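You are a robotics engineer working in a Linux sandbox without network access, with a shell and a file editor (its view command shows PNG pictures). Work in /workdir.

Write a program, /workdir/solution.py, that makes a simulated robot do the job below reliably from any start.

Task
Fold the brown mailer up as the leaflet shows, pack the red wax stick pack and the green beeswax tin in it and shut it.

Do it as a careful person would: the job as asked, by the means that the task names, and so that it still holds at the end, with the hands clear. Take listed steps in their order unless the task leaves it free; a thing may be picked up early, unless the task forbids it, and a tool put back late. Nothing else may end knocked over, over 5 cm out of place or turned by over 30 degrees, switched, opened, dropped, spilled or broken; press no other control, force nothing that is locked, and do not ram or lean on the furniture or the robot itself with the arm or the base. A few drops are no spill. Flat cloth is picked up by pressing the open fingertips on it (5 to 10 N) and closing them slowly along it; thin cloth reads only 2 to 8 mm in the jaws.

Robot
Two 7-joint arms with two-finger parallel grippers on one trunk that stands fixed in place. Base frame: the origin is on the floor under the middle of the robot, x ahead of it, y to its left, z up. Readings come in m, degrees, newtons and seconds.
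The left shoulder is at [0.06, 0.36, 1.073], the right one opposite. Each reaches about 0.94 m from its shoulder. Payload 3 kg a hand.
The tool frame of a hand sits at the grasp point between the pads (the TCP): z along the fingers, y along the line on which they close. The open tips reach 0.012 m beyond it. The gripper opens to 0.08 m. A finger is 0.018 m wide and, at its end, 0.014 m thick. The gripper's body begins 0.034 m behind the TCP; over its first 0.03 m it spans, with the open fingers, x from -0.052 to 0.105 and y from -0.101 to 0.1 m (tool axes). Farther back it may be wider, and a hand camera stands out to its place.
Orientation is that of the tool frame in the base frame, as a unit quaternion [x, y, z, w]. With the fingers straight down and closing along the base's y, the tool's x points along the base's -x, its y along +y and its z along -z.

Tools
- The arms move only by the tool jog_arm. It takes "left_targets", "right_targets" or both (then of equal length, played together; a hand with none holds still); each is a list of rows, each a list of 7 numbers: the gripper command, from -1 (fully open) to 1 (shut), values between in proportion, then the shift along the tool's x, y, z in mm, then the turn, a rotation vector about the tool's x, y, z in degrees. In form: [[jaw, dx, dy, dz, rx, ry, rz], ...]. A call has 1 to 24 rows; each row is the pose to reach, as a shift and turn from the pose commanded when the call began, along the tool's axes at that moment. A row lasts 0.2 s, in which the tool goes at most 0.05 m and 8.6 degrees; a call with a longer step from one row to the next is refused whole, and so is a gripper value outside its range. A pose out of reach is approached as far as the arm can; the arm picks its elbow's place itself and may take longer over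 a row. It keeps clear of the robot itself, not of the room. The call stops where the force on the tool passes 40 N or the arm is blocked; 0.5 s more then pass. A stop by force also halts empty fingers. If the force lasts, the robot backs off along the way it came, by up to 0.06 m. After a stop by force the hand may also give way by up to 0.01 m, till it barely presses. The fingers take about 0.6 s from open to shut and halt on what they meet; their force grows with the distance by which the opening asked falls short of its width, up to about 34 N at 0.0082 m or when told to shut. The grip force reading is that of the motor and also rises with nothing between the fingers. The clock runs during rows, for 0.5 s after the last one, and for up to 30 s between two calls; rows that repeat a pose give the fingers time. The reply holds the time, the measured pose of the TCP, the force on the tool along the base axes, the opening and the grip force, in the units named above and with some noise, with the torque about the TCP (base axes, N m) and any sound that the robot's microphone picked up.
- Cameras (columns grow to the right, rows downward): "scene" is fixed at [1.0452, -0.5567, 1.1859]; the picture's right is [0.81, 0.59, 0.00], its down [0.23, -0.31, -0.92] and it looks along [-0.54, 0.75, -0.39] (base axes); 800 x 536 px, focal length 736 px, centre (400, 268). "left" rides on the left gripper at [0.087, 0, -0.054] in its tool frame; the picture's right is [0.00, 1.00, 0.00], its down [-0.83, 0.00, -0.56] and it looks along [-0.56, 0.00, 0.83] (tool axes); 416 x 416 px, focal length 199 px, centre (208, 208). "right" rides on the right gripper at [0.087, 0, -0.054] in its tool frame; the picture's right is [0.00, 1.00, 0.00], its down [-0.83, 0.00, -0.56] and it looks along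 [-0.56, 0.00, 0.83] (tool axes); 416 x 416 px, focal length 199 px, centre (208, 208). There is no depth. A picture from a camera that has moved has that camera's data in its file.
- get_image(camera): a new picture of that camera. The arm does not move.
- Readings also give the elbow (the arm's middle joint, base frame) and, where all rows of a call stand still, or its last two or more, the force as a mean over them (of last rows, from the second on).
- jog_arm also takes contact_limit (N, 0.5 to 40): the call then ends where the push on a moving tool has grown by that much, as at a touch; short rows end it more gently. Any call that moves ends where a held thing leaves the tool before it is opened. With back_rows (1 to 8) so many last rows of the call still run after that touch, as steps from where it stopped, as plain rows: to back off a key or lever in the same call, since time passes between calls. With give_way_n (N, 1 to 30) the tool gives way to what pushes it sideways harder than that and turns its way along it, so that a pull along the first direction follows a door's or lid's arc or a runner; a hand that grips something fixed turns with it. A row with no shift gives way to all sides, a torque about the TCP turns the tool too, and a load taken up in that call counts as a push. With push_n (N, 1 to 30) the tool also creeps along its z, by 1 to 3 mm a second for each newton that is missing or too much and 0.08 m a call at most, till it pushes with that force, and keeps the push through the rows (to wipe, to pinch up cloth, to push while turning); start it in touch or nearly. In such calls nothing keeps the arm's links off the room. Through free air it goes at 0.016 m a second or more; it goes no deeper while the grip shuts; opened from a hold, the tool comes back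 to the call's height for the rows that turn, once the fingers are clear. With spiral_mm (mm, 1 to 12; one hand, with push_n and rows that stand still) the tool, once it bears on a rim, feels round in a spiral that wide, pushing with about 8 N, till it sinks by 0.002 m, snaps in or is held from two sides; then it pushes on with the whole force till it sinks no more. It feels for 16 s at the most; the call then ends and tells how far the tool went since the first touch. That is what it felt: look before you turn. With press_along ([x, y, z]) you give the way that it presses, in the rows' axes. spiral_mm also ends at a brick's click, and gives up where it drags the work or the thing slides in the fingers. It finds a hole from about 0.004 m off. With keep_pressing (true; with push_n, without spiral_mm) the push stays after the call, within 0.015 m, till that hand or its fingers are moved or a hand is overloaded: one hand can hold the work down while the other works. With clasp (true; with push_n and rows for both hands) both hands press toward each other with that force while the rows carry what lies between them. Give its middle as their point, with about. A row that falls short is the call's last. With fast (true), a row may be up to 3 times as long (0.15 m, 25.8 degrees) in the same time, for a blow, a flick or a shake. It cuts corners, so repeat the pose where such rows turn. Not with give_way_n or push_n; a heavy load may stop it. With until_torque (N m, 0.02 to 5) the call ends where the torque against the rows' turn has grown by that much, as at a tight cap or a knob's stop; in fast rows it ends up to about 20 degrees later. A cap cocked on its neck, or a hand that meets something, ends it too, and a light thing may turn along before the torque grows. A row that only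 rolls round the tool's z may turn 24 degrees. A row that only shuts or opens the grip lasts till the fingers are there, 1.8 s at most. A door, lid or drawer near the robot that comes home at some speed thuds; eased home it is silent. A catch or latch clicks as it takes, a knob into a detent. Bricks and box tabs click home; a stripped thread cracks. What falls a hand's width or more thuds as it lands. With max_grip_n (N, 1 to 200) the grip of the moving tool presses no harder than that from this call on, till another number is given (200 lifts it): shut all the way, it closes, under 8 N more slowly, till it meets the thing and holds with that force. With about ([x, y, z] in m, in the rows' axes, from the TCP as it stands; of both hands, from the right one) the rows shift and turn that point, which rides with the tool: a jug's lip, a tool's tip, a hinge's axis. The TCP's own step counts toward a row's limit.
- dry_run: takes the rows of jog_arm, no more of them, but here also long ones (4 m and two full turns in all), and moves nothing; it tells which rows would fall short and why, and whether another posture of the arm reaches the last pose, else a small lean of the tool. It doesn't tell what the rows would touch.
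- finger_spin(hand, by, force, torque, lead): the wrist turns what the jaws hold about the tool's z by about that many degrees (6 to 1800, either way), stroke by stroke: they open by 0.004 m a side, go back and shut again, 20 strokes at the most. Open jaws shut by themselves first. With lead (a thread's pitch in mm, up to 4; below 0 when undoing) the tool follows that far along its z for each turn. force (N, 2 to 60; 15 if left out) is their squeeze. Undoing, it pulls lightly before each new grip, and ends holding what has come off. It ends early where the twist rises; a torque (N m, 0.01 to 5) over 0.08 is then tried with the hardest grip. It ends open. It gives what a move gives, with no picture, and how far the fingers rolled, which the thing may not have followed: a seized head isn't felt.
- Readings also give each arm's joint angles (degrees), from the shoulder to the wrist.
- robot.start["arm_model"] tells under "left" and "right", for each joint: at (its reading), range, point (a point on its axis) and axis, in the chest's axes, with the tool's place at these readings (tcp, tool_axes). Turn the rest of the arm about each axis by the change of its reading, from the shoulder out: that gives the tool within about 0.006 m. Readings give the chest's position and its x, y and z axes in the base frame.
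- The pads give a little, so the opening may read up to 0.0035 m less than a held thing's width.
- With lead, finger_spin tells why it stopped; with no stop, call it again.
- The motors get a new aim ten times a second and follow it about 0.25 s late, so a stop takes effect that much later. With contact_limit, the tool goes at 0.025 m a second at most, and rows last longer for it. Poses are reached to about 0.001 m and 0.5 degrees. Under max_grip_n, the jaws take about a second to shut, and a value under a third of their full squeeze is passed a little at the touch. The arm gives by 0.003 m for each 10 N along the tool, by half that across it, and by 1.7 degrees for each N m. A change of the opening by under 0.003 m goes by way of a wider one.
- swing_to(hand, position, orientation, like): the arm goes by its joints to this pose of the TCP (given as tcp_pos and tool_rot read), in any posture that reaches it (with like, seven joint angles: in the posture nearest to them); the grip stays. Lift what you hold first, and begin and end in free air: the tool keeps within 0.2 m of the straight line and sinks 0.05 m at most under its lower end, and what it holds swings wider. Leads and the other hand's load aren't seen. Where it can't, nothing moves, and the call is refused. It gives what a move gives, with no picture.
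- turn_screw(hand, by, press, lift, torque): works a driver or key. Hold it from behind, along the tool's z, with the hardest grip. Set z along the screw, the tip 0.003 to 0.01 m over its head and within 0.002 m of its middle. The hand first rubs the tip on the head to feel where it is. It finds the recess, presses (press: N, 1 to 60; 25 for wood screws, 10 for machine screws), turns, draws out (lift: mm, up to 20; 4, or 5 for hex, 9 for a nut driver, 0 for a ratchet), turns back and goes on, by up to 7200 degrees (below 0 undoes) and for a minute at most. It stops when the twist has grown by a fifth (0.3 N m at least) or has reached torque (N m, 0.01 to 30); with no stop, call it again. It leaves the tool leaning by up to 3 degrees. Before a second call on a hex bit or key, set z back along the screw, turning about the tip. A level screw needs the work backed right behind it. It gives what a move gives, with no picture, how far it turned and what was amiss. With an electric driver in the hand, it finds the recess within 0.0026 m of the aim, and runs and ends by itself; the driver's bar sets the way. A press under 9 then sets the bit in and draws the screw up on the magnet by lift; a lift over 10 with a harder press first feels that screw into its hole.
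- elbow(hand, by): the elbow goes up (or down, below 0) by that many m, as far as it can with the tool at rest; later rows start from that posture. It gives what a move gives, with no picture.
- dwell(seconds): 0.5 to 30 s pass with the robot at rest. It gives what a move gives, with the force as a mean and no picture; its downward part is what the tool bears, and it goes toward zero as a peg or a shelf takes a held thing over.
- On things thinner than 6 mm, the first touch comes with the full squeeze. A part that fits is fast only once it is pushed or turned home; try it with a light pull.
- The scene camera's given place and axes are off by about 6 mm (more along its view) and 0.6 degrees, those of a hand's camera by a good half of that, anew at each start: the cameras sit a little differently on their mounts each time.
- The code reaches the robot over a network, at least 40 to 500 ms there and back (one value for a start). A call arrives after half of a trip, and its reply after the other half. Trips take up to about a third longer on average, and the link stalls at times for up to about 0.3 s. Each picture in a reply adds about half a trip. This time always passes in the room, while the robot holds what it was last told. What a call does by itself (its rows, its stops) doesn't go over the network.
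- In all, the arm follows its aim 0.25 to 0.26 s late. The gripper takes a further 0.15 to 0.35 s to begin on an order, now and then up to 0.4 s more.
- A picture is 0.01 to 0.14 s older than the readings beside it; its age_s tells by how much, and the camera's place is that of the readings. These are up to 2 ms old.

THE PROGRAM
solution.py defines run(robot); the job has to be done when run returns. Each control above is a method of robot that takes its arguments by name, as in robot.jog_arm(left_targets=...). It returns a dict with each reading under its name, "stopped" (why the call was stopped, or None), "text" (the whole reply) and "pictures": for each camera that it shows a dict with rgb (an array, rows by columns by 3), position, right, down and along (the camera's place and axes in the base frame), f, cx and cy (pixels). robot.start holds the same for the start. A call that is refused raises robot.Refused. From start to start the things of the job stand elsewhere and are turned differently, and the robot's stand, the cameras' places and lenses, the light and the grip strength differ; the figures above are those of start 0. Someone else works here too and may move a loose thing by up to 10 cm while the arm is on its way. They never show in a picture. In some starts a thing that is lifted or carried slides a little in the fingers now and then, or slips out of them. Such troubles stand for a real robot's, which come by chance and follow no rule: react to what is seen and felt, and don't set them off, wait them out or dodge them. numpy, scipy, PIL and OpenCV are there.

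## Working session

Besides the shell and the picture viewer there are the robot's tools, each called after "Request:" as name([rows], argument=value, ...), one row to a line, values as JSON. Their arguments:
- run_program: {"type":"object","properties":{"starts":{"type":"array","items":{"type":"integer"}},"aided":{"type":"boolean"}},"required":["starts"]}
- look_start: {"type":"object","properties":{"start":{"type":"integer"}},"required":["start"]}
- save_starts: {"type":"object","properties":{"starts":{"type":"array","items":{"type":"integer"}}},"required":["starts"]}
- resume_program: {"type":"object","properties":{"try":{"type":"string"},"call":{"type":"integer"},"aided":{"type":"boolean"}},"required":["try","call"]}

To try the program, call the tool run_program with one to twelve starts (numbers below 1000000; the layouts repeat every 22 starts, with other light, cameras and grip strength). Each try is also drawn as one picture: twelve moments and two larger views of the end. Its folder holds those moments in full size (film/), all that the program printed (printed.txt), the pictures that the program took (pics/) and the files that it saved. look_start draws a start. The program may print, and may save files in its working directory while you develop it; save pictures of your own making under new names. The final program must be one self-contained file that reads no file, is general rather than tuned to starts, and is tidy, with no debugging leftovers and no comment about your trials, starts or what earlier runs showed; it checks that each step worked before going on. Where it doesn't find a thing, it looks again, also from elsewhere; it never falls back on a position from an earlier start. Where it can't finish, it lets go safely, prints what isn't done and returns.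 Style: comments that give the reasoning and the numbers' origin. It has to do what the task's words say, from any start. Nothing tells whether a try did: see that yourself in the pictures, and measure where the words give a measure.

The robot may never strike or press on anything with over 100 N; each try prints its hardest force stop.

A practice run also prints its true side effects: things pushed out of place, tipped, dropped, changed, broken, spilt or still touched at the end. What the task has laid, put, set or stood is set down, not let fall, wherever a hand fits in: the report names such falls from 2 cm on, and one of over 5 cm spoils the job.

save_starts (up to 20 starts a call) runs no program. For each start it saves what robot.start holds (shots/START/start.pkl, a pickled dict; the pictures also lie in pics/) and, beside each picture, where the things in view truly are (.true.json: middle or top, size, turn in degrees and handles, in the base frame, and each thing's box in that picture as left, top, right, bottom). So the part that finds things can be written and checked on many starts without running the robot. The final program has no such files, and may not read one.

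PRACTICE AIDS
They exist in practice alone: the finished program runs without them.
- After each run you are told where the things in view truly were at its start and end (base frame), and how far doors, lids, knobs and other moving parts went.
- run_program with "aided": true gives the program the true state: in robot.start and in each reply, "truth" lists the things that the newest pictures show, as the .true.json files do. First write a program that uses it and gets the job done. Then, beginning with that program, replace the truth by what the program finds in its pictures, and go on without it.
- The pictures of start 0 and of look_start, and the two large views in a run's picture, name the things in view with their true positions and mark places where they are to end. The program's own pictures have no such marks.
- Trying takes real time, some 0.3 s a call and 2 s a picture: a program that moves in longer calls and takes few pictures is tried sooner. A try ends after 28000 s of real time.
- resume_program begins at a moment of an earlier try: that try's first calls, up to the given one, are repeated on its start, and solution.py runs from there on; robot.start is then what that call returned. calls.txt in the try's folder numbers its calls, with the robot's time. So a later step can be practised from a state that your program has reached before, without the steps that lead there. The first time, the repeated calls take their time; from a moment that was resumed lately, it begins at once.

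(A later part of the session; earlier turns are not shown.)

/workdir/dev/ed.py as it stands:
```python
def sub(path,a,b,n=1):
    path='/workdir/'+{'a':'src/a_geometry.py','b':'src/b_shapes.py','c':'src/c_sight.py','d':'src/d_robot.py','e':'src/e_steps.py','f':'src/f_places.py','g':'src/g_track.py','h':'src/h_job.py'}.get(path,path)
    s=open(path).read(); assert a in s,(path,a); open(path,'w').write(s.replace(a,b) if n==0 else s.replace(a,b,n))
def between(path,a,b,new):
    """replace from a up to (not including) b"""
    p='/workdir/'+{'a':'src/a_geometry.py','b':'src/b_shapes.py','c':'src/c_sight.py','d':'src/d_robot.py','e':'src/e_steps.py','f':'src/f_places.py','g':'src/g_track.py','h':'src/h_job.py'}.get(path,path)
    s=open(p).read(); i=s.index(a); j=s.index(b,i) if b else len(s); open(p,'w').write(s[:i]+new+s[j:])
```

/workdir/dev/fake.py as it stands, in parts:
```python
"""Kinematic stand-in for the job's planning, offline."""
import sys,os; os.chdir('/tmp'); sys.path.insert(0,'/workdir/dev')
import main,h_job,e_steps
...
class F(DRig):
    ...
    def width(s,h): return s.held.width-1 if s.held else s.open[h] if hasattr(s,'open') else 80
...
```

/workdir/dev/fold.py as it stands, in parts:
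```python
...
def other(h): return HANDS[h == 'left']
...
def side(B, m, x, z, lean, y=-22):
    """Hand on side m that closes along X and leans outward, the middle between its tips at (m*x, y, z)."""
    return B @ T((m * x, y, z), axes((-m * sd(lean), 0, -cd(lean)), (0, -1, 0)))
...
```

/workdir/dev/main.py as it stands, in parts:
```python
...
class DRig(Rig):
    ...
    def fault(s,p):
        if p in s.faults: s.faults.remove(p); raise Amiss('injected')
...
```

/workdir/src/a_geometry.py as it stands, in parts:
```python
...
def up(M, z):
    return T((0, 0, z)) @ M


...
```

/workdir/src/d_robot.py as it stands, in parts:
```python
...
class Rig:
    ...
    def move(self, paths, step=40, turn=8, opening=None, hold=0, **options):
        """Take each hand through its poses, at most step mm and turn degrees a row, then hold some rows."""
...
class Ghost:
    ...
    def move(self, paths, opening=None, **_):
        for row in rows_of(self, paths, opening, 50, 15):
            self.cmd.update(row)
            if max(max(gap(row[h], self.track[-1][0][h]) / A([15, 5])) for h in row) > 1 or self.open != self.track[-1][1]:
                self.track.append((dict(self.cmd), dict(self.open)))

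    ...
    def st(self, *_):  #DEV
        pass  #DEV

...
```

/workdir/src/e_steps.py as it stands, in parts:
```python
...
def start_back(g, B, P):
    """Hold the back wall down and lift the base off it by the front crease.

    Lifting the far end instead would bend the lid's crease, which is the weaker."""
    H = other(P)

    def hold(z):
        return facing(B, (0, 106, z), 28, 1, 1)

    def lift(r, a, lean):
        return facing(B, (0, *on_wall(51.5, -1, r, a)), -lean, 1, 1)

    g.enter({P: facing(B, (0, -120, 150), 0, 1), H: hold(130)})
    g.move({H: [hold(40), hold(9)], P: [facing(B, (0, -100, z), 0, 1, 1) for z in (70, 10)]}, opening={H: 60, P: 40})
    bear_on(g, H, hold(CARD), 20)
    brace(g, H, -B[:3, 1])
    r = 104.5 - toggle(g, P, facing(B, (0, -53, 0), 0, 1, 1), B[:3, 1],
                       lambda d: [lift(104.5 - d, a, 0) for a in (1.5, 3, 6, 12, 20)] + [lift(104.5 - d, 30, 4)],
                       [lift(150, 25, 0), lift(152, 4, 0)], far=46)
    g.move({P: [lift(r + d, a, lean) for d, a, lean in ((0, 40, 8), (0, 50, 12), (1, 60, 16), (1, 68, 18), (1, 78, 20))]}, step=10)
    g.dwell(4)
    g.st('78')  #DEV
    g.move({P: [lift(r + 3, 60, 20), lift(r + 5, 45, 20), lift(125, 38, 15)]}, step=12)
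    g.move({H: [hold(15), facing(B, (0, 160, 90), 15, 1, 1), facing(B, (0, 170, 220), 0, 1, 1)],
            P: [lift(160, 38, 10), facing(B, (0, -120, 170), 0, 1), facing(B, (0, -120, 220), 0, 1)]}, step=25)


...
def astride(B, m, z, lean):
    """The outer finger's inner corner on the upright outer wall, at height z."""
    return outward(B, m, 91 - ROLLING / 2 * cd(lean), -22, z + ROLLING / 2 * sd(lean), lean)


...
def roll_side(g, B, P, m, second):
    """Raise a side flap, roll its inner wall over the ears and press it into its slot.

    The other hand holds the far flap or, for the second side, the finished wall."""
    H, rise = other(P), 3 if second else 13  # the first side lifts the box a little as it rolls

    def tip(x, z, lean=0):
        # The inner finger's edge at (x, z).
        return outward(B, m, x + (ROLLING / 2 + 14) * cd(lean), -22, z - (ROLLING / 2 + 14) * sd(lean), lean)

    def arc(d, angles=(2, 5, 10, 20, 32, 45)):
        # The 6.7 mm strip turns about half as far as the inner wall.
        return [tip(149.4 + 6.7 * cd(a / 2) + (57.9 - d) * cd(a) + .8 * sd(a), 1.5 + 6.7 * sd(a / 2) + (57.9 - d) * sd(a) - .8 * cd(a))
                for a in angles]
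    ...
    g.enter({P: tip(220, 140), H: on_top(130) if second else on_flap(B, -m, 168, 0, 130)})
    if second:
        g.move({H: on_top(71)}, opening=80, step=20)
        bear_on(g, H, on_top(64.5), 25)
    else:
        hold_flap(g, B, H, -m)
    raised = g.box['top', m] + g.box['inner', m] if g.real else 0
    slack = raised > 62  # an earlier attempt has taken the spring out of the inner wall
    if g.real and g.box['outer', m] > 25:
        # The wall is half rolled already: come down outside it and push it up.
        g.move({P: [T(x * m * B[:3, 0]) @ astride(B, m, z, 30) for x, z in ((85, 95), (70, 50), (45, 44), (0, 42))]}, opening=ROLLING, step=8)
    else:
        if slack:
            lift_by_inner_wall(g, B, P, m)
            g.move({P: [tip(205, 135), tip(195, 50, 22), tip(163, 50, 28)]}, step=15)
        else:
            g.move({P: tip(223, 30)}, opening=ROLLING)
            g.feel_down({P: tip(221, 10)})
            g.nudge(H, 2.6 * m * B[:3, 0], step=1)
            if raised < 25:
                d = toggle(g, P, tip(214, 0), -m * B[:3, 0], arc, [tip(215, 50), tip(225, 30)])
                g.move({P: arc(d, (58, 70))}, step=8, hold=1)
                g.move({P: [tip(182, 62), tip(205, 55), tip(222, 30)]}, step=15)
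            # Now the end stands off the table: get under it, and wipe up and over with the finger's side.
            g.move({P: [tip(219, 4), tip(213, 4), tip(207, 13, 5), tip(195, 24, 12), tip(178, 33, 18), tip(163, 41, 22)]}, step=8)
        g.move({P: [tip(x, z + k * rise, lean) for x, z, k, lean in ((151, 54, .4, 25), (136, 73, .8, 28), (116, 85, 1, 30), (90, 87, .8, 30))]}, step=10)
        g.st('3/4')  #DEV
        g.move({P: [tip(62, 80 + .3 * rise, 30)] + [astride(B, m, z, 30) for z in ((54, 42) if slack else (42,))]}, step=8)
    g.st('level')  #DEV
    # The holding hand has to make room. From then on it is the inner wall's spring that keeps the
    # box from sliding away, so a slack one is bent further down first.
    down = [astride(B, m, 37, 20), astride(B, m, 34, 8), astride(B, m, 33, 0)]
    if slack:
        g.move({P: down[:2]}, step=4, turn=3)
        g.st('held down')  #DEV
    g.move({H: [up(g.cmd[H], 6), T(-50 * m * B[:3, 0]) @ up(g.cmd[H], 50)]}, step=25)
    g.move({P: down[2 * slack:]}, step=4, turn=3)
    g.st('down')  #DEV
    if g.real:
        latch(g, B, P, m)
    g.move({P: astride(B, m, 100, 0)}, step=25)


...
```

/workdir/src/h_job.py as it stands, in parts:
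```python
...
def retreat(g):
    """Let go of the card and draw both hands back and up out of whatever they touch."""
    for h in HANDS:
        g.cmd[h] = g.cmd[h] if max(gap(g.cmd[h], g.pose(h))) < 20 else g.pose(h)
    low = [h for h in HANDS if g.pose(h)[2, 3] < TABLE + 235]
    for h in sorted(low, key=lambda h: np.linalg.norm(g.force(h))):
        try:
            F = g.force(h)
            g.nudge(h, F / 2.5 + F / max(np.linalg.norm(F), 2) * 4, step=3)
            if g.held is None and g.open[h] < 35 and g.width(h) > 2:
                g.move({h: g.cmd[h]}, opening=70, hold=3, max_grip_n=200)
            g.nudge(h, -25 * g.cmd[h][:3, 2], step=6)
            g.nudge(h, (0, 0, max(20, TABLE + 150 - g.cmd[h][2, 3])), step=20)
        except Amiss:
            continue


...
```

```bash
cd /workdir && cat > /tmp/e.py <<'EOF'
import sys; sys.path.insert(0,'/workdir/dev')
from ed import *
sub('e',"    H, rise = other(P), 3 if second else 13  # the first side lifts the box a little as it rolls\n","    H = other(P)\n")
sub('e',"""    if g.real and g.box['outer', m] > 25:
        # The wall is half rolled already: come down outside it and push it up.""","""    if g.real and g.box['outer', m] > max(25, 108 - raised):
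        # The wall is half rolled already and leans inward: come down outside it and push it up.""")
between('e',"            # Now the end stands off the table","    g.st('level')","""            # Now the end stands off the table: get under it, and wipe up and over with the finger's side.
            # The wipe begins only 25 mm from the crease: farther out it would bend that and not raise the outer wall.
            g.move({P: [tip(219, 4), tip(213, 4), tip(207, 13, 5), tip(195, 24, 12), tip(178, 28, 17), tip(157, 28, 17)]}, step=8)
        g.move({P: [tip(149, 54, 25), tip(136, 78, 28), tip(116, 91, 30), tip(90, 92, 30)][:g.cut(('wipe', m))]}, step=10)  #DEV
        g.st('3/4')  #DEV
        g.fault(('wipe', m))  #DEV
        g.fault(('3/4', m))  #DEV
        False and \\
        g.move({P: [tip(149, 54, 25), tip(136, 78, 28), tip(116, 91, 30), tip(90, 92, 30)]}, step=10)
        # This takes 7 N at most, unless the outer finger lands on top of the wall.
        g.move({P: [tip(62, 82, 30)] + [astride(B, m, z, 30) for z in ((54, 42) if slack else (42,))]}, step=8, contact_limit=14)
""".replace("        False and \\\n        g.move({P: [tip(149, 54, 25), tip(136, 78, 28), tip(116, 91, 30), tip(90, 92, 30)]}, step=10)\n","").replace("        g.move({P: [tip(149, 54, 25), tip(136, 78, 28), tip(116, 91, 30), tip(90, 92, 30)][:g.cut(('wipe', m))]}, step=10)  #DEV\n","        if ('wipe', m) in getattr(g, 'faults', []): g.move({P: [tip(149, 54, 25), tip(136, 78, 28), tip(112, 91, 30)]}, step=10); g.st('cut'); g.fault(('wipe', m))  #DEV\n        g.move({P: [tip(149, 54, 25), tip(136, 78, 28), tip(116, 91, 30), tip(90, 92, 30)]}, step=10)\n").replace("        g.fault(('wipe', m))  #DEV\n",""))
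sub('h',"""            if g.held is None and g.open[h] < 35 and g.width(h) > 2:
                g.move({h: g.cmd[h]}, opening=70, hold=3, max_grip_n=200)""","""            if g.held is None and g.open[h] < 50 and g.width(h) > 2:  # springy card between the fingers would come along
                g.move({h: g.cmd[h]}, opening=80, hold=3, max_grip_n=200)""")
EOF
python3 /tmp/e.py; diff /tmp/src_bak_087/e_steps.py src/e_steps.py; diff /tmp/src_bak_087/h_job.py src/h_job.py; cat dev/build.py; cat dev/L dev/M dev/W
```

```text
306c306
<     H, rise = other(P), 3 if second else 13  # the first side lifts the box a little as it rolls
---
>     H = other(P)
328,329c328,329
<     if g.real and g.box['outer', m] > 25:
<         # The wall is half rolled already: come down outside it and push it up.
---
>     if g.real and g.box['outer', m] > max(25, 108 - raised):
>         # The wall is half rolled already and leans inward: come down outside it and push it up.
344,345c344,347
<             g.move({P: [tip(219, 4), tip(213, 4), tip(207, 13, 5), tip(195, 24, 12), tip(178, 33, 18), tip(163, 41, 22)]}, step=8)
<         g.move({P: [tip(x, z + k * rise, lean) for x, z, k, lean in ((151, 54, .4, 25), (136, 73, .8, 28), (116, 85, 1, 30), (90, 87, .8, 30))]}, step=10)
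---
>             # The wipe begins only 25 mm from the crease: farther out it would bend that and not raise the outer wall.
>             g.move({P: [tip(219, 4), tip(213, 4), tip(207, 13, 5), tip(195, 24, 12), tip(178, 28, 17), tip(157, 28, 17)]}, step=8)
>         if ('wipe', m) in getattr(g, 'faults', []): g.move({P: [tip(149, 54, 25), tip(136, 78, 28), tip(112, 91, 30)]}, step=10); g.st('cut'); g.fault(('wipe', m))  #DEV
>         g.move({P: [tip(149, 54, 25), tip(136, 78, 28), tip(116, 91, 30), tip(90, 92, 30)]}, step=10)
347c349,351
<         g.move({P: [tip(62, 80 + .3 * rise, 30)] + [astride(B, m, z, 30) for z in ((54, 42) if slack else (42,))]}, step=8)
---
>         g.fault(('3/4', m))  #DEV
>         # This takes 7 N at most, unless the outer finger lands on top of the wall.
>         g.move({P: [tip(62, 82, 30)] + [astride(B, m, z, 30) for z in ((54, 42) if slack else (42,))]}, step=8, contact_limit=14)
112,113c112,113
<             if g.held is None and g.open[h] < 35 and g.width(h) > 2:
<                 g.move({h: g.cmd[h]}, opening=70, hold=3, max_grip_n=200)
---
>             if g.held is None and g.open[h] < 50 and g.width(h) > 2:  # springy card between the fingers would come along
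>                 g.move({h: g.cmd[h]}, opening=80, hold=3, max_grip_n=200)
"""Concatenate the sources into the self-contained program."""
import glob,sys,re
s=''.join(''.join(l for l in open(f) if '#DEV' not in l) for f in sorted(glob.glob('/workdir/src/[a-h]_*.py')))
s=re.sub(r'\n{4,}','\n\n\n',s)
compile(s,'solution.py','exec'); open(sys.argv[1] if len(sys.argv)>1 else '/workdir/solution.py','w').write(s); print(s.count('\n'),'lines')
#!/bin/bash
# newest run's logs: L [lines] [width]
cd /workdir/runs; n=$(ls | tail -1 | cut -d_ -f1)
for r in ${n}_*; do echo "== $r $(date +%T)"; tail -n ${1:-60} $r/log.txt | cut -c1-${2:-200}; done
#!/usr/bin/env python3
# M run cols scale names... : mosaic of a run's pictures into pics/v.png ; name may be n (index among pics, negative ok)
import sys,glob,cv2,numpy as np
run=sorted(glob.glob(f'/workdir/runs/{sys.argv[1]}*'))[-1]; cols=int(sys.argv[2]); sc=float(sys.argv[3]); fs=sorted(glob.glob(run+'/pics/*.png')); ims=[]
for n in sys.argv[4:]:
    crop=None
    if ':' in n: n,c=n.split(':'); crop=list(map(int,c.split(',')))
    f=fs[int(n)] if n.startswith('-') else (glob.glob(f'{run}/pics/{n}*.png')+glob.glob(f'{run}/film/{n[1:]}*.png'))[0]
    im=cv2.imread(f)
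    if crop: im=im[crop[1]:crop[3],crop[0]:crop[2]]
    im=cv2.resize(im,None,fx=sc,fy=sc,interpolation=cv2.INTER_CUBIC if sc>1 else cv2.INTER_AREA); cv2.putText(im,f.split('/')[-1][:-4],(4,16),0,.55,(0,255,255),2); ims.append(im)
h=max(i.shape[0] for i in ims); w=max(i.shape[1] for i in ims); ims=[np.pad(i,((0,h-i.shape[0]),(0,w-i.shape[1]),(0,0))) for i in ims]
while len(ims)%cols: ims.append(ims[0]*0)
cv2.imwrite('/workdir/pics/v.png',np.vstack([np.hstack(ims[i:i+cols]) for i in range(0,len(ims),cols)]))
#!/bin/bash
cd /workdir/dev; w=$1; shift
for s in "7 11 15 10" "13 3 0 2 4 14"; do python3 w2.py $w $s $@ >/tmp/o$(echo $s|cut -c1).txt & done; wait; python3 w5.py; echo; cat /tmp/o7.txt /tmp/o1.txt > /tmp/o.txt
```

```bash
cd /workdir && cat > /tmp/e.py <<'EOF'
import sys; sys.path.insert(0,'/workdir/dev')
from ed import *
between('e',"        # This takes 7 N at most","    g.st('level')","""        g.move({P: tip(62, 82, 30)}, step=8, contact_limit=10)  # 4 N, unless the outer finger lands on the wall's top
        g.st('over')  #DEV
        g.move({P: [astride(B, m, z, 30) for z in ((54, 42) if slack else (42,))]}, step=8)
""")
EOF
python3 /tmp/e.py; cd dev; ./F 6 13; ./S "faults={2002:[('wipe',-1)],2003:[('wipe',1)],2005:[('3/4',-1)],2010:[('3/4',1)]}"
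```

```text
13 seas17 r(46,15,192,33) g(21,21,360,80)*** foea17 foea11 foea19 piup17 lain14 piup18 lain14 fowi14 fowi14  13s
TROUBLE the mailer is out of reach
6 seas18 r(22,22,32,40) seas18 g(23,23,32,126)* crba19* foea18 foea18 !-93** lain14 lain14 fowi14 fowi14  17s
```

Request:
run_program(starts=[2002,2003,2005,2010,2011,2014,2017,2019,2022,2023,2008,2016], aided=true)

```text
start 2002: the program ran to its end; ended at 1067 s after 593 calls; force stops 0; side effects: none; picture: runs/095_start2002/film.png
truly, at the start (base frame, m): brown mailer middle [0.61, -0.049, 0.741], turned -45.0 degrees; red wax stick pack middle [0.448, 0.198, 0.748], turned 38.0 degrees; brown mailer inside top [0.613, -0.046, 0.743], turned -45.0 degrees; green beeswax tin middle [0.338, 0.104, 0.749], turned 146.0 degrees; brown mailer right front ear middle [0.629, -0.182, 0.741], turned to -0.0 degrees (shut 90.0, open 0.0); brown mailer front wall middle [0.552, -0.107, 0.741], turned to 0.0 degrees (shut 90.0, open 0.0); brown mailer right outer wall middle [0.694, -0.133, 0.741], turned to -0.0 degrees (shut 90.0, open 0.0); brown mailer right wall top middle [0.718, -0.157, 0.741], turned to -0.0 degrees (shut 90.0, open 0.0); brown mailer right inner wall middle [0.741, -0.181, 0.741], turned to -0.0 degrees (shut 90.0, open 0.0); brown mailer right back ear middle [0.743, -0.068, 0.741], turned to 0.0 degrees (shut 90.0, open 0.0); brown mailer left inner wall middle [0.479, 0.083, 0.741], turned to -0.0 degrees (shut 90.0, open 0.0); brown mailer back wall middle [0.668, 0.009, 0.741], turned to -0.0 degrees (shut 90.0, open 0.0); brown mailer left front ear middle [0.477, -0.03, 0.741], turned to -0.0 degrees (shut 90.0, open 0.0); brown mailer left wall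 top middle [0.502, 0.059, 0.741], turned to -0.0 degrees (shut 90.0, open 0.0); brown mailer left back ear middle [0.591, 0.084, 0.741], turned to 0.0 degrees (shut 90.0, open 0.0); brown mailer left lid wing middle [0.655, 0.136, 0.741], turned to 0.0 degrees (shut 90.0, open 0.0)
truly, at the end (base frame, m): brown mailer middle [0.589, -0.045, 0.741], turned -80.0 degrees; brown mailer right wall top middle [0.603, -0.129, 0.802], turned to 91.2 degrees (shut 90.0, open 0.0); brown mailer right outer wall middle [0.604, -0.132, 0.772], turned to 89.5 degrees (shut 90.0, open 0.0); brown mailer right inner wall middle [0.603, -0.125, 0.773], turned to 88.1 degrees (shut 90.0, open 0.0); brown mailer right lid wing middle [0.603, -0.116, 0.778], turned to 100.8 degrees (shut 90.0, open 0.0); brown mailer front wall middle [0.538, -0.054, 0.772], turned to 89.3 degrees (shut 90.0, open 0.0); brown mailer left wall top middle [0.575, 0.039, 0.802], turned to 92.5 degrees (shut 90.0, open 0.0); brown mailer lid middle [0.589, -0.045, 0.8], turned to 91.5 degrees (shut 90.0, open 0.0); brown mailer left outer wall middle [0.574, 0.042, 0.772], turned to 89.6 degrees (shut 90.0, open 0.0); brown mailer left inner wall middle [0.575, 0.035, 0.773], turned to 86.8 degrees (shut 90.0, open 0.0); mailer leaflet middle [0.804, 0.27, 0.887], turned -43.0 degrees
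truly, parts that move: brown mailer right front ear turns from 90 (shut) to 0 (open) degrees: -0 at the start, -27.9 to 161.1 on the way, 89.4 at the end; brown mailer front wall turns from 90 (shut) to 0 (open) degrees: 0 at the start, 0 to 148.6 on the way, 89.3 at the end; brown mailer right outer wall turns from 90 (shut) to 0 (open) degrees: -0 at the start, -0.6 to 90.5 on the way, 89.5 at the end; brown mailer right wall top turns from 90 (shut) to 0 (open) degrees: -0 at the start, -1 to 94.2 on the way, 91.2 at the end; brown mailer right inner wall turns from 90 (shut) to 0 (open) degrees: -0 at the start, -0 to 136.8 on the way, 88.1 at the end; brown mailer right back ear turns from 90 (shut) to 0 (open) degrees: 0 at the start, -37.6 to 158.9 on the way, 89.4 at the end; brown mailer left inner wall turns from 90 (shut) to 0 (open) degrees: -0 at the start, -8.4 to 137.4 on the way, 86.8 at the end; brown mailer back wall turns from 90 (shut) to 0 (open) degrees: -0 at the start, -0 to 150.7 on the way, 91.2 at the end
Trouble: injected

start 2003: the program ran to its end; ended at 1144 s after 697 calls; force stops 1, the hardest at 40 N; side effects: none; picture: runs/095_start2003/film.png
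truly, at the start (base frame, m): brown mailer middle [0.573, -0.139, 0.741], turned -96.0 degrees; red wax stick pack middle [0.559, 0.112, 0.748], turned 13.0 degrees; brown mailer inside top [0.577, -0.139, 0.743], turned -96.0 degrees; green beeswax tin middle [0.748, 0.023, 0.749], turned -171.0 degrees; brown mailer right front ear middle [0.482, -0.237, 0.741], turned to -0.0 degrees (shut 90.0, open 0.0); brown mailer right outer wall middle [0.561, -0.257, 0.741], turned to -0.0 degrees (shut 90.0, open 0.0); brown mailer right wall top middle [0.558, -0.291, 0.741], turned to -0.0 degrees (shut 90.0, open 0.0); brown mailer right inner wall middle [0.554, -0.323, 0.741], turned to -0.0 degrees (shut 90.0, open 0.0); brown mailer front wall middle [0.492, -0.13, 0.741], turned to 0.0 degrees (shut 90.0, open 0.0); brown mailer right back ear middle [0.643, -0.254, 0.741], turned to 0.0 degrees (shut 90.0, open 0.0); brown mailer back wall middle [0.655, -0.147, 0.741], turned to -0.0 degrees (shut 90.0, open 0.0); brown mailer right lid wing middle [0.725, -0.254, 0.741], turned to 0.0 degrees (shut 90.0, open 0.0); brown mailer left front ear middle [0.504, -0.024, 0.741], turned to -0.0 degrees (shut 90.0, open 0.0); brown mailer left outer wall middle [0.585, -0.02, 0.741], turned to -0.0 degrees (shut 90.0, open 0.0); brown mailer lid middle [0.735, -0.155, 0.741], turned to -0.0 degrees (shut 90.0, open 0.0); brown mailer left back ear middle [0.664, -0.04, 0.741], turned to 0.0 degrees (shut 90.0, open 0.0)
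truly, at the end (base frame, m): brown mailer right wall top middle [0.597, -0.146, 0.802], turned to 90.5 degrees (shut 90.0, open 0.0); brown mailer right outer wall middle [0.598, -0.149, 0.772], turned to 89.5 degrees (shut 90.0, open 0.0); brown mailer right inner wall middle [0.597, -0.142, 0.773], turned to 88.9 degrees (shut 90.0, open 0.0); brown mailer front wall middle [0.538, -0.066, 0.772], turned to 90.1 degrees (shut 90.0, open 0.0); brown mailer lid middle [0.591, -0.061, 0.8], turned to 92.2 degrees (shut 90.0, open 0.0); brown mailer left wall top middle [0.581, 0.024, 0.802], turned to 93.5 degrees (shut 90.0, open 0.0); brown mailer left outer wall middle [0.581, 0.027, 0.772], turned to 89.6 degrees (shut 90.0, open 0.0); brown mailer left inner wall middle [0.582, 0.02, 0.772], turned to 85.8 degrees (shut 90.0, open 0.0)
truly, parts that move: brown mailer right front ear turns from 90 (shut) to 0 (open) degrees: -0 at the start, -33.6 to 160.9 on the way, 89.4 at the end; brown mailer right outer wall turns from 90 (shut) to 0 (open) degrees: -0 at the start, -0.2 to 90.5 on the way, 89.5 at the end; brown mailer right wall top turns from 90 (shut) to 0 (open) degrees: -0 at the start, -19.1 to 94 on the way, 90.5 at the end; brown mailer right inner wall turns from 90 (shut) to 0 (open) degrees: -0 at the start, -14.3 to 137.2 on the way, 88.9 at the end; brown mailer front wall turns from 90 (shut) to 0 (open) degrees: 0 at the start, 0 to 150 on the way, 90.1 at the end; brown mailer right back ear turns from 90 (shut) to 0 (open) degrees: 0 at the start, -35.7 to 159.4 on the way, 89.4 at the end; brown mailer back wall turns from 90 (shut) to 0 (open) degrees: -0 at the start, -0.1 to 150.3 on the way, 90.4 at the end; brown mailer right lid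 wing turns from 90 (shut) to 0 (open) degrees: 0 at the start, 0 to 171.3 on the way, 100 at the end
Trouble: injected

start 2005: the program ran to its end; ended at 956 s after 634 calls; force stops 0; side effects: none; picture: runs/095_start2005/film.png
truly, at the start (base frame, m): brown mailer middle [0.553, 0.045, 0.741], turned -53.0 degrees; red wax stick pack middle [0.411, 0.261, 0.748], turned 68.0 degrees; brown mailer inside top [0.556, 0.048, 0.743], turned -53.0 degrees; green beeswax tin middle [0.356, 0.145, 0.749], turned 139.0 degrees; brown mailer left lid wing middle [0.624, 0.222, 0.741], turned to 0.0 degrees (shut 90.0, open 0.0); brown mailer left back ear middle [0.554, 0.18, 0.741], turned to 0.0 degrees (shut 90.0, open 0.0); brown mailer left inner wall middle [0.442, 0.195, 0.741], turned to -0.0 degrees (shut 90.0, open 0.0); brown mailer right inner wall middle [0.664, -0.104, 0.741], turned to -0.0 degrees (shut 90.0, open 0.0); brown mailer left wall top middle [0.462, 0.168, 0.741], turned to -0.0 degrees (shut 90.0, open 0.0); brown mailer right wall top middle [0.644, -0.078, 0.741], turned to -0.0 degrees (shut 90.0, open 0.0); brown mailer left outer wall middle [0.482, 0.141, 0.741], turned to -0.0 degrees (shut 90.0, open 0.0); brown mailer right outer wall middle [0.624, -0.05, 0.741], turned to -0.0 degrees (shut 90.0, open 0.0); mailer leaflet middle [0.885, 0.278, 0.887], turned -45.0 degrees; brown mailer tuck flap middle [0.745, 0.188, 0.741], turned to -0.0 degrees (shut 90.0, open 0.0); brown mailer lid middle [0.683, 0.142, 0.741], turned to -0.0 degrees (shut 90.0, open 0.0); brown mailer right back ear middle [0.682, 0.007, 0.741], turned to 0.0 degrees (shut 90.0, open 0.0)
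truly, at the end (base frame, m): brown mailer middle [0.59, 0.032, 0.741], turned -90.0 degrees; brown mailer left wall top middle [0.589, 0.118, 0.803], turned to 90.1 degrees (shut 90.0, open 0.0); brown mailer left outer wall middle [0.589, 0.121, 0.772], turned to 89.5 degrees (shut 90.0, open 0.0); brown mailer left inner wall middle [0.589, 0.114, 0.773], turned to 89.2 degrees (shut 90.0, open 0.0); brown mailer right wall top middle [0.591, -0.053, 0.802], turned to 91.6 degrees (shut 90.0, open 0.0); brown mailer front wall middle [0.538, 0.032, 0.772], turned to 89.4 degrees (shut 90.0, open 0.0); brown mailer right outer wall middle [0.591, -0.056, 0.772], turned to 89.6 degrees (shut 90.0, open 0.0); brown mailer lid middle [0.59, 0.032, 0.8], turned to 91.6 degrees (shut 90.0, open 0.0); brown mailer right inner wall middle [0.59, -0.049, 0.773], turned to 87.7 degrees (shut 90.0, open 0.0); brown mailer right lid wing middle [0.592, -0.041, 0.778], turned to 99.2 degrees (shut 90.0, open 0.0)
truly, parts that move: brown mailer left lid wing turns from 90 (shut) to 0 (open) degrees: 0 at the start, 0 to 172 on the way, 99.5 at the end; brown mailer left back ear turns from 90 (shut) to 0 (open) degrees: 0 at the start, -40.6 to 156.9 on the way, 89.4 at the end; brown mailer left inner wall turns from 90 (shut) to 0 (open) degrees: -0 at the start, -0 to 138.1 on the way, 89.2 at the end; brown mailer right inner wall turns from 90 (shut) to 0 (open) degrees: -0 at the start, -0 to 138.4 on the way, 87.7 at the end; brown mailer left wall top turns from 90 (shut) to 0 (open) degrees: -0 at the start, -0.9 to 93.1 on the way, 90.1 at the end; brown mailer right wall top turns from 90 (shut) to 0 (open) degrees: -0 at the start, -0.9 to 94.1 on the way, 91.6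 at the end; brown mailer left outer wall turns from 90 (shut) to 0 (open) degrees: -0 at the start, -0.1 to 90.4 on the way, 89.5 at the end; brown mailer right outer wall turns from 90 (shut) to 0 (open) degrees: -0 at the start, -0.1 to 90.5 on the way, 89.6 at the end
Trouble: the beeswax tin is not where it was
Trouble: injected

start 2010: the program ran to its end; ended at 923 s after 587 calls; force stops 0; side effects: none; picture: runs/095_start2010/film.png
truly, at the start (base frame, m): brown mailer middle [0.617, -0.09, 0.741], turned -39.0 degrees; red wax stick pack middle [0.55, 0.174, 0.748], turned 171.0 degrees; brown mailer inside top [0.62, -0.087, 0.743], turned -39.0 degrees; green beeswax tin middle [0.438, 0.13, 0.749], turned 3.0 degrees; brown mailer front wall middle [0.565, -0.153, 0.741], turned to 0.0 degrees (shut 90.0, open 0.0); brown mailer left front ear middle [0.483, -0.084, 0.741], turned to -0.0 degrees (shut 90.0, open 0.0); brown mailer left lid wing middle [0.644, 0.098, 0.741], turned to 0.0 degrees (shut 90.0, open 0.0); brown mailer right front ear middle [0.649, -0.221, 0.741], turned to -0.0 degrees (shut 90.0, open 0.0); mailer leaflet middle [0.885, 0.195, 0.887], turned -41.0 degrees; brown mailer left outer wall middle [0.525, -0.015, 0.741], turned to -0.0 degrees (shut 90.0, open 0.0); brown mailer left wall top middle [0.499, 0.007, 0.741], turned to -0.0 degrees (shut 90.0, open 0.0); brown mailer left inner wall middle [0.474, 0.028, 0.741], turned to -0.0 degrees (shut 90.0, open 0.0); brown mailer left back ear middle [0.585, 0.04, 0.741], turned to 0.0 degrees (shut 90.0, open 0.0); brown mailer right outer wall middle [0.709, -0.166, 0.741], turned to -0.0 degrees (shut 90.0, open 0.0); brown mailer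 tuck flap middle [0.769, 0.094, 0.741], turned to -0.0 degrees (shut 90.0, open 0.0); brown mailer back wall middle [0.669, -0.027, 0.741], turned to -0.0 degrees (shut 90.0, open 0.0)
truly, at the end (base frame, m): brown mailer middle [0.601, -0.031, 0.741], turned -70.0 degrees; brown mailer right wall top middle [0.63, -0.112, 0.803], turned to 85.3 degrees (shut 90.0, open 0.0); brown mailer left wall top middle [0.572, 0.049, 0.803], turned to 90.0 degrees (shut 90.0, open 0.0); brown mailer right outer wall middle [0.632, -0.115, 0.772], turned to 89.6 degrees (shut 90.0, open 0.0); brown mailer right inner wall middle [0.629, -0.108, 0.773], turned to 94.0 degrees (shut 90.0, open 0.0); brown mailer front wall middle [0.553, -0.049, 0.772], turned to 89.2 degrees (shut 90.0, open 0.0); brown mailer left outer wall middle [0.571, 0.052, 0.772], turned to 89.5 degrees (shut 90.0, open 0.0); brown mailer left inner wall middle [0.574, 0.045, 0.773], turned to 89.3 degrees (shut 90.0, open 0.0); brown mailer lid middle [0.602, -0.031, 0.8], turned to 91.4 degrees (shut 90.0, open 0.0)
truly, parts that move: brown mailer front wall turns from 90 (shut) to 0 (open) degrees: 0 at the start, 0 to 148.5 on the way, 89.2 at the end; brown mailer left front ear turns from 90 (shut) to 0 (open) degrees: -0 at the start, -27.8 to 162.8 on the way, 89.4 at the end; brown mailer left lid wing turns from 90 (shut) to 0 (open) degrees: 0 at the start, 0 to 172 on the way, 100.3 at the end; brown mailer right front ear turns from 90 (shut) to 0 (open) degrees: -0 at the start, -27.8 to 160.9 on the way, 89.5 at the end; brown mailer left outer wall turns from 90 (shut) to 0 (open) degrees: -0 at the start, -0.1 to 90.5 on the way, 89.5 at the end; brown mailer left wall top turns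 from 90 (shut) to 0 (open) degrees: -0 at the start, -0.9 to 94 on the way, 90 at the end; brown mailer left inner wall turns from 90 (shut) to 0 (open) degrees: -0 at the start, -0 to 135.8 on the way, 89.3 at the end; brown mailer left back ear turns from 90 (shut) to 0 (open) degrees: 0 at the start, -39.8 to 158.8 on the way, 89.4 at the end
Trouble: injected

start 2011: the program ran to its end; ended at 990 s after 564 calls; force stops 0; side effects: none; picture: runs/095_start2011/film.png
truly, at the start (base frame, m): brown mailer middle [0.627, -0.113, 0.741], turned -40.0 degrees; red wax stick pack middle [0.672, 0.199, 0.748], turned -142.0 degrees; brown mailer inside top [0.629, -0.11, 0.743], turned -40.0 degrees; green beeswax tin middle [0.492, 0.111, 0.749], turned 91.0 degrees; mailer leaflet middle [0.87, 0.22, 0.887], turned -47.0 degrees; brown mailer front wall middle [0.574, -0.176, 0.741], turned to -0.0 degrees (shut 90.0, open 0.0); brown mailer right front ear middle [0.657, -0.244, 0.741], turned to -0.0 degrees (shut 90.0, open 0.0); brown mailer right outer wall middle [0.718, -0.19, 0.741], turned to -0.0 degrees (shut 90.0, open 0.0); brown mailer right wall top middle [0.744, -0.212, 0.741], turned to -0.0 degrees (shut 90.0, open 0.0); brown mailer left lid wing middle [0.655, 0.075, 0.741], turned to 0.0 degrees (shut 90.0, open 0.0); brown mailer right inner wall middle [0.769, -0.233, 0.741], turned to -0.0 degrees (shut 90.0, open 0.0); brown mailer left front ear middle [0.492, -0.106, 0.741], turned to -0.0 degrees (shut 90.0, open 0.0); brown mailer back wall middle [0.679, -0.05, 0.741], turned to -0.0 degrees (shut 90.0, open 0.0); brown mailer right back ear middle [0.761, -0.121, 0.741], turned to 0.0 degrees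 (shut 90.0, open 0.0); brown mailer left outer wall middle [0.535, -0.037, 0.741], turned to -0.0 degrees (shut 90.0, open 0.0); brown mailer tuck flap middle [0.78, 0.07, 0.741], turned to -0.0 degrees (shut 90.0, open 0.0)
truly, at the end (base frame, m): brown mailer middle [0.601, -0.015, 0.741], turned -70.0 degrees; brown mailer left wall top middle [0.571, 0.065, 0.802], turned to 90.8 degrees (shut 90.0, open 0.0); brown mailer right wall top middle [0.63, -0.095, 0.802], turned to 93.4 degrees (shut 90.0, open 0.0); brown mailer left outer wall middle [0.57, 0.068, 0.772], turned to 89.5 degrees (shut 90.0, open 0.0); brown mailer left inner wall middle [0.572, 0.061, 0.773], turned to 88.5 degrees (shut 90.0, open 0.0); brown mailer right outer wall middle [0.631, -0.098, 0.772], turned to 89.6 degrees (shut 90.0, open 0.0); brown mailer right inner wall middle [0.629, -0.091, 0.772], turned to 85.9 degrees (shut 90.0, open 0.0); brown mailer front wall middle [0.552, -0.033, 0.772], turned to 89.2 degrees (shut 90.0, open 0.0); brown mailer lid middle [0.601, -0.015, 0.8], turned to 91.4 degrees (shut 90.0, open 0.0)
truly, parts that move: brown mailer front wall turns from 90 (shut) to 0 (open) degrees: -0 at the start, -0 to 148 on the way, 89.2 at the end; brown mailer right front ear turns from 90 (shut) to 0 (open) degrees: -0 at the start, -27.5 to 162.6 on the way, 89.4 at the end; brown mailer right outer wall turns from 90 (shut) to 0 (open) degrees: -0 at the start, -0.1 to 90.5 on the way, 89.6 at the end; brown mailer right wall top turns from 90 (shut) to 0 (open) degrees: -0 at the start, -0.9 to 94.5 on the way, 93.4 at the end; brown mailer left lid wing turns from 90 (shut) to 0 (open) degrees: 0 at the start, 0 to 172 on the way, 101.1 at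 the end; brown mailer right inner wall turns from 90 (shut) to 0 (open) degrees: -0 at the start, -0 to 138.6 on the way, 85.9 at the end; brown mailer left front ear turns from 90 (shut) to 0 (open) degrees: -0 at the start, -27.5 to 162.8 on the way, 89.4 at the end; brown mailer back wall turns from 90 (shut) to 0 (open) degrees: -0 at the start, -0.1 to 149.2 on the way, 91.2 at the end

start 2014: the program ran to its end; ended at 1050 s after 544 calls; force stops 0; side effects: none; picture: runs/095_start2014/film.png
truly, at the start (base frame, m): brown mailer middle [0.603, -0.088, 0.741], turned -35.0 degrees; red wax stick pack middle [0.49, 0.168, 0.748], turned 160.0 degrees; brown mailer inside top [0.605, -0.085, 0.743], turned -35.0 degrees; green beeswax tin middle [0.326, 0.015, 0.749], turned 10.0 degrees; brown mailer front wall middle [0.556, -0.155, 0.741], turned to 0.0 degrees (shut 90.0, open 0.0); brown mailer left front ear middle [0.469, -0.091, 0.741], turned to -0.0 degrees (shut 90.0, open 0.0); brown mailer right front ear middle [0.644, -0.216, 0.741], turned to -0.0 degrees (shut 90.0, open 0.0); brown mailer left lid wing middle [0.616, 0.102, 0.741], turned to 0.0 degrees (shut 90.0, open 0.0); brown mailer left outer wall middle [0.506, -0.019, 0.741], turned to -0.0 degrees (shut 90.0, open 0.0); mailer leaflet middle [0.855, 0.163, 0.887], turned -44.0 degrees; brown mailer left back ear middle [0.562, 0.04, 0.741], turned to 0.0 degrees (shut 90.0, open 0.0); brown mailer right outer wall middle [0.7, -0.157, 0.741], turned to -0.0 degrees (shut 90.0, open 0.0); brown mailer left wall top middle [0.478, 0.001, 0.741], turned to -0.0 degrees (shut 90.0, open 0.0); brown mailer tuck flap middle [0.742, 0.107, 0.741],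 turned to -0.0 degrees (shut 90.0, open 0.0); brown mailer left inner wall middle [0.452, 0.02, 0.741], turned to -0.0 degrees (shut 90.0, open 0.0); brown mailer right wall top middle [0.728, -0.177, 0.741], turned to -0.0 degrees (shut 90.0, open 0.0)
truly, at the end (base frame, m): brown mailer middle [0.584, -0.074, 0.741], turned -70.0 degrees; brown mailer right wall top middle [0.613, -0.154, 0.802], turned to 93.8 degrees (shut 90.0, open 0.0); brown mailer right outer wall middle [0.614, -0.157, 0.772], turned to 89.6 degrees (shut 90.0, open 0.0); brown mailer right lid wing middle [0.61, -0.142, 0.778], turned to 100.4 degrees (shut 90.0, open 0.0); brown mailer right inner wall middle [0.612, -0.15, 0.772], turned to 85.6 degrees (shut 90.0, open 0.0); brown mailer front wall middle [0.535, -0.092, 0.772], turned to 89.2 degrees (shut 90.0, open 0.0); brown mailer lid middle [0.584, -0.074, 0.8], turned to 91.4 degrees (shut 90.0, open 0.0); brown mailer left wall top middle [0.554, 0.006, 0.802], turned to 90.7 degrees (shut 90.0, open 0.0); brown mailer left outer wall middle [0.553, 0.009, 0.772], turned to 89.5 degrees (shut 90.0, open 0.0); brown mailer back wall middle [0.631, -0.056, 0.772], turned to 91.2 degrees (shut 90.0, open 0.0); brown mailer left inner wall middle [0.555, 0.003, 0.773], turned to 88.6 degrees (shut 90.0, open 0.0)
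truly, parts that move: brown mailer front wall turns from 90 (shut) to 0 (open) degrees: 0 at the start, 0 to 148.4 on the way, 89.2 at the end; brown mailer left front ear turns from 90 (shut) to 0 (open) degrees: -0 at the start, -27.8 to 161.8 on the way, 89.4 at the end; brown mailer right front ear turns from 90 (shut) to 0 (open) degrees: -0 at the start, -27.8 to 161.2 on the way, 89.4 at the end; brown mailer left lid wing turns from 90 (shut) to 0 (open) degrees: 0 at the start, 0 to 171.5 on the way, 100.6 at the end; brown mailer left outer wall turns from 90 (shut) to 0 (open) degrees: -0 at the start, -0.1 to 90.5 on the way, 89.5 at the end; brown mailer left back ear turns from 90 (shut) to 0 (open) degrees: 0 at the start, -41.6 to 157.2 on the way, 89.4 at the end; brown mailer right outer wall turns from 90 (shut) to 0 (open) degrees: -0 at the start, -0.1 to 90.5 on the way, 89.6 at the end; brown mailer left wall top turns from 90 (shut) to 0 (open) degrees: -0 at the start, -0.9 to 94.5 on the way, 90.7 at the end
Trouble: the mailer is out of reach

start 2017: the program ran to its end; ended at 957 s after 576 calls; force stops 0; side effects: none; picture: runs/095_start2017/film.png
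truly, at the start (base frame, m): brown mailer middle [0.466, -0.142, 0.741], turned -126.0 degrees; red wax stick pack middle [0.536, 0.145, 0.748], turned -35.0 degrees; brown mailer inside top [0.469, -0.145, 0.743], turned -126.0 degrees; green beeswax tin middle [0.384, 0.114, 0.749], turned -52.0 degrees; brown mailer left inner wall middle [0.575, 0.008, 0.741], turned to -0.0 degrees (shut 90.0, open 0.0); brown mailer left front ear middle [0.464, -0.008, 0.741], turned to -0.0 degrees (shut 90.0, open 0.0); brown mailer left wall top middle [0.556, -0.019, 0.741], turned to -0.0 degrees (shut 90.0, open 0.0); brown mailer left outer wall middle [0.536, -0.046, 0.741], turned to -0.0 degrees (shut 90.0, open 0.0); thin shelf board middle [0.645, -0.451, 0.789], turned 0.0 degrees; brown mailer lid middle [0.597, -0.238, 0.741], turned to -0.0 degrees (shut 90.0, open 0.0); brown mailer right lid wing middle [0.539, -0.318, 0.741], turned to 0.0 degrees (shut 90.0, open 0.0); brown mailer tuck flap middle [0.659, -0.283, 0.741], turned to -0.0 degrees (shut 90.0, open 0.0); brown mailer back wall middle [0.532, -0.191, 0.741], turned to -0.0 degrees (shut 90.0, open 0.0); thin shelf board middle [0.645, -0.493, 0.789], turned 0.0 degrees; brown mailer right back ear middle [0.468, -0.277, 0.741], turned to 0.0 degrees (shut 90.0, open 0.0); brown mailer left back ear middle [0.594, -0.103, 0.741], turned to 0.0 degrees (shut 90.0, open 0.0)
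truly, at the end (base frame, m): brown mailer middle [0.56, -0.029, 0.741], turned -86.0 degrees; thin shelf board middle [0.645, -0.451, 0.789], turned 0.0 degrees; brown mailer right wall top middle [0.566, -0.114, 0.803], turned to 87.7 degrees (shut 90.0, open 0.0); thin shelf board middle [0.645, -0.493, 0.789], turned 0.0 degrees; brown mailer right outer wall middle [0.567, -0.118, 0.772], turned to 89.5 degrees (shut 90.0, open 0.0); thin shelf board middle [0.645, -0.535, 0.789], turned 0.0 degrees; brown mailer left wall top middle [0.553, 0.055, 0.802], turned to 91.7 degrees (shut 90.0, open 0.0); scalloped partition middle [0.645, -0.577, 0.789], turned 90.0 degrees; brown mailer left outer wall middle [0.553, 0.059, 0.772], turned to 89.5 degrees (shut 90.0, open 0.0); brown mailer left inner wall middle [0.554, 0.052, 0.773], turned to 87.7 degrees (shut 90.0, open 0.0); brown mailer front wall middle [0.508, -0.033, 0.772], turned to 89.2 degrees (shut 90.0, open 0.0); brown mailer lid middle [0.56, -0.029, 0.8], turned to 91.4 degrees (shut 90.0, open 0.0)
truly, parts that move: brown mailer left inner wall turns from 90 (shut) to 0 (open) degrees: -0 at the start, -0 to 137.7 on the way, 87.7 at the end; brown mailer left front ear turns from 90 (shut) to 0 (open) degrees: -0 at the start, -36.7 to 162 on the way, 89.4 at the end; brown mailer left wall top turns from 90 (shut) to 0 (open) degrees: -0 at the start, -0.6 to 94.1 on the way, 91.7 at the end; brown mailer left outer wall turns from 90 (shut) to 0 (open) degrees: -0 at the start, -0.1 to 90.5 on the way, 89.5 at the end; brown mailer lid turns from 90 (shut) to 0 (open) degrees: -0 at the start, -2.8 to 91.5 on the way, 91.4 at the end; brown mailer right lid wing turns from 90 (shut) to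 0 (open) degrees: 0 at the start, 0 to 170.7 on the way, 99.8 at the end; brown mailer tuck flap turns from 90 (shut) to 0 (open) degrees: -0 at the start, -0 to 115.6 on the way, 88.1 at the end; brown mailer back wall turns from 90 (shut) to 0 (open) degrees: -0 at the start, -0 to 148.6 on the way, 91.2 at the end

start 2019: the program ran to its end; ended at 1095 s after 688 calls; force stops 0; side effects: none; picture: runs/095_start2019/film.png
truly, at the start (base frame, m): brown mailer middle [0.672, -0.209, 0.741], turned -32.0 degrees; red wax stick pack middle [0.632, 0.177, 0.748], turned -138.0 degrees; brown mailer inside top [0.675, -0.206, 0.743], turned -32.0 degrees; green beeswax tin middle [0.497, 0.034, 0.749], turned -9.0 degrees; mailer leaflet middle [0.88, 0.133, 0.887], turned -47.0 degrees; brown mailer front wall middle [0.629, -0.278, 0.741], turned to 0.0 degrees (shut 90.0, open 0.0); brown mailer left front ear middle [0.539, -0.22, 0.741], turned to -0.0 degrees (shut 90.0, open 0.0); brown mailer right front ear middle [0.721, -0.334, 0.741], turned to -0.0 degrees (shut 90.0, open 0.0); brown mailer left lid wing middle [0.674, -0.019, 0.741], turned to 0.0 degrees (shut 90.0, open 0.0); brown mailer left outer wall middle [0.572, -0.146, 0.741], turned to -0.0 degrees (shut 90.0, open 0.0); brown mailer tuck flap middle [0.799, -0.006, 0.741], turned to -0.0 degrees (shut 90.0, open 0.0); brown mailer left wall top middle [0.543, -0.128, 0.741], turned to -0.0 degrees (shut 90.0, open 0.0); brown mailer right outer wall middle [0.773, -0.272, 0.741], turned to -0.0 degrees (shut 90.0, open 0.0); brown mailer left inner wall middle [0.515, -0.11, 0.741], turned to -0.0 degrees (shut 90.0, open 0.0); brown mailer lid middle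 [0.759, -0.071, 0.741], turned to -0.0 degrees (shut 90.0, open 0.0); brown mailer left back ear middle [0.624, -0.084, 0.741], turned to 0.0 degrees (shut 90.0, open 0.0)
truly, at the end (base frame, m): brown mailer middle [0.583, -0.079, 0.741], turned -70.0 degrees; brown mailer right wall top middle [0.612, -0.16, 0.803], turned to 88.3 degrees (shut 90.0, open 0.0); brown mailer right outer wall middle [0.613, -0.163, 0.772], turned to 89.5 degrees (shut 90.0, open 0.0); brown mailer right inner wall middle [0.611, -0.156, 0.773], turned to 91.0 degrees (shut 90.0, open 0.0); brown mailer front wall middle [0.534, -0.097, 0.772], turned to 89.5 degrees (shut 90.0, open 0.0); brown mailer lid middle [0.583, -0.079, 0.8], turned to 91.7 degrees (shut 90.0, open 0.0); brown mailer left wall top middle [0.554, 0.001, 0.803], turned to 86.5 degrees (shut 90.0, open 0.0); brown mailer back wall middle [0.631, -0.062, 0.772], turned to 90.9 degrees (shut 90.0, open 0.0); brown mailer left outer wall middle [0.553, 0.004, 0.772], turned to 89.6 degrees (shut 90.0, open 0.0); brown mailer left inner wall middle [0.555, -0.003, 0.773], turned to 92.8 degrees (shut 90.0, open 0.0)
truly, parts that move: brown mailer front wall turns from 90 (shut) to 0 (open) degrees: 0 at the start, 0 to 148 on the way, 89.5 at the end; brown mailer left front ear turns from 90 (shut) to 0 (open) degrees: -0 at the start, -27.4 to 162 on the way, 89.4 at the end; brown mailer right front ear turns from 90 (shut) to 0 (open) degrees: -0 at the start, -27.4 to 160.3 on the way, 89.4 at the end; brown mailer left lid wing turns from 90 (shut) to 0 (open) degrees: 0 at the start, 0 to 172 on the way, 100.1 at the end; brown mailer left outer wall turns from 90 (shut) to 0 (open) degrees: -0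 at the start, -0.1 to 90.5 on the way, 89.6 at the end; brown mailer tuck flap turns from 90 (shut) to 0 (open) degrees: -0 at the start, -0 to 115.6 on the way, 87.8 at the end; brown mailer left wall top turns from 90 (shut) to 0 (open) degrees: -0 at the start, -1 to 89.9 on the way, 86.5 at the end; brown mailer right outer wall turns from 90 (shut) to 0 (open) degrees: -0 at the start, -0.6 to 90.5 on the way, 89.5 at the end
Trouble: stopped in row 9 (right hand): the held thing left the tool; the commanded pose is now the measured one
Trouble: the beeswax tin is not where it was
Trouble: the mailer is out of reach
Trouble: stopped in row 5 (right hand): the held thing left the tool; the commanded pose is now the measured one

start 2022: the program ran to its end; ended at 836 s after 560 calls; force stops 0; side effects: kit sticks was dropped, not set down; red wax stick pack was let fall 15 cm into its place; picture: runs/095_start2022/film.png
truly, at the start (base frame, m): brown mailer middle [0.598, -0.069, 0.741], turned -128.0 degrees; red wax stick pack middle [0.85, -0.018, 0.748], turned -42.0 degrees; brown mailer inside top [0.601, -0.071, 0.743], turned -128.0 degrees; green beeswax tin middle [0.64, 0.174, 0.749], turned 89.0 degrees; brown mailer right wall top middle [0.504, -0.189, 0.741], turned to -0.0 degrees (shut 90.0, open 0.0); brown mailer right outer wall middle [0.525, -0.163, 0.741], turned to -0.0 degrees (shut 90.0, open 0.0); brown mailer right inner wall middle [0.484, -0.215, 0.741], turned to -0.0 degrees (shut 90.0, open 0.0); brown mailer right front ear middle [0.468, -0.104, 0.741], turned to -0.0 degrees (shut 90.0, open 0.0); brown mailer right back ear middle [0.596, -0.203, 0.741], turned to 0.0 degrees (shut 90.0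, open 0.0); brown mailer front wall middle [0.533, -0.019, 0.741], turned to 0.0 degrees (shut 90.0, open 0.0); brown mailer back wall middle [0.663, -0.119, 0.741], turned to -0.0 degrees (shut 90.0, open 0.0); brown mailer right lid wing middle [0.666, -0.247, 0.741], turned to 0.0 degrees (shut 90.0, open 0.0); brown mailer lid middle [0.726, -0.168, 0.741], turned to -0.0 degrees (shut 90.0, open 0.0); brown mailer left front ear middle [0.6, 0.066, 0.741], turned to -0.0 degrees (shut 90.0, open 0.0); brown mailer left outer wall middle [0.671, 0.025, 0.741], turned to -0.0 degrees (shut 90.0, open 0.0); brown mailer left back ear middle [0.728, -0.033, 0.741], turned to 0.0 degrees (shut 90.0, open 0.0)
truly, at the end (base frame, m): brown mailer middle [0.606, -0.031, 0.741], turned -110.0 degrees; red wax stick pack middle [0.603, -0.398, 0.748], turned -104.0 degrees; green beeswax tin middle [0.437, -0.299, 0.749], turned 44.0 degrees; thin shelf board middle [0.42, -0.492, 0.789], turned -45.0 degrees; thin shelf board middle [0.39, -0.522, 0.789], turned -45.0 degrees; thin shelf board middle [0.361, -0.552, 0.789], turned -45.0 degrees; scalloped partition middle [0.331, -0.581, 0.789], turned 45.0 degrees; brown mailer right lid wing middle [0.624, -0.143, 0.852], turned to 0.2 degrees (shut 90.0, open 0.0); brown mailer right wall top middle [0.577, -0.111, 0.803], turned to 89.6 degrees (shut 90.0, open 0.0); scalloped partition middle [0.301, -0.611, 0.789], turned -135.0 degrees; brown mailer right front ear middle [0.549, -0.1, 0.772], turned to 89.4 degrees (shut 90.0, open 0.0); brown mailer right outer wall middle [0.576, -0.114, 0.772], turned to 89.5 degrees (shut 90.0, open 0.0); brown mailer right inner wall middle [0.578, -0.107, 0.773], turned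 to 89.7 degrees (shut 90.0, open 0.0); brown mailer right back ear middle [0.605, -0.121, 0.771], turned to 89.4 degrees (shut 90.0, open 0.0); mailer leaflet middle [0.765, -0.382, 0.887], turned -134.0 degrees; brown mailer tuck flap middle [0.66, -0.05, 0.929], turned to 1.0 degrees (shut 90.0, open 0.0)
truly, parts that move: brown mailer right wall top turns from 90 (shut) to 0 (open) degrees: -0 at the start, -1 to 91.6 on the way, 89.6 at the end; brown mailer right outer wall turns from 90 (shut) to 0 (open) degrees: -0 at the start, -0.1 to 90.5 on the way, 89.5 at the end; brown mailer right inner wall turns from 90 (shut) to 0 (open) degrees: -0 at the start, -0 to 137.2 on the way, 89.7 at the end; brown mailer right front ear turns from 90 (shut) to 0 (open) degrees: -0 at the start, -26.5 to 162.5 on the way, 89.4 at the end; brown mailer right back ear turns from 90 (shut) to 0 (open) degrees: 0 at the start, -32.5 to 156.7 on the way, 89.4 at the end; brown mailer front wall turns from 90 (shut) to 0 (open) degrees: 0 at the start, 0 to 147.8 on the way, 87.4 at the end; brown mailer back wall turns from 90 (shut) to 0 (open) degrees: -0 at the start, -0.1 to 149.5 on the way, 87.7 at the end; brown mailer right lid wing turns from 90 (shut) to 0 (open) degrees: 0 at the start, 0 to 0.2 on the way, 0.2 at the end
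Trouble: the mailer is out of reach
Trouble: stopped (right hand): the held thing left the tool; the commanded pose is now the measured one
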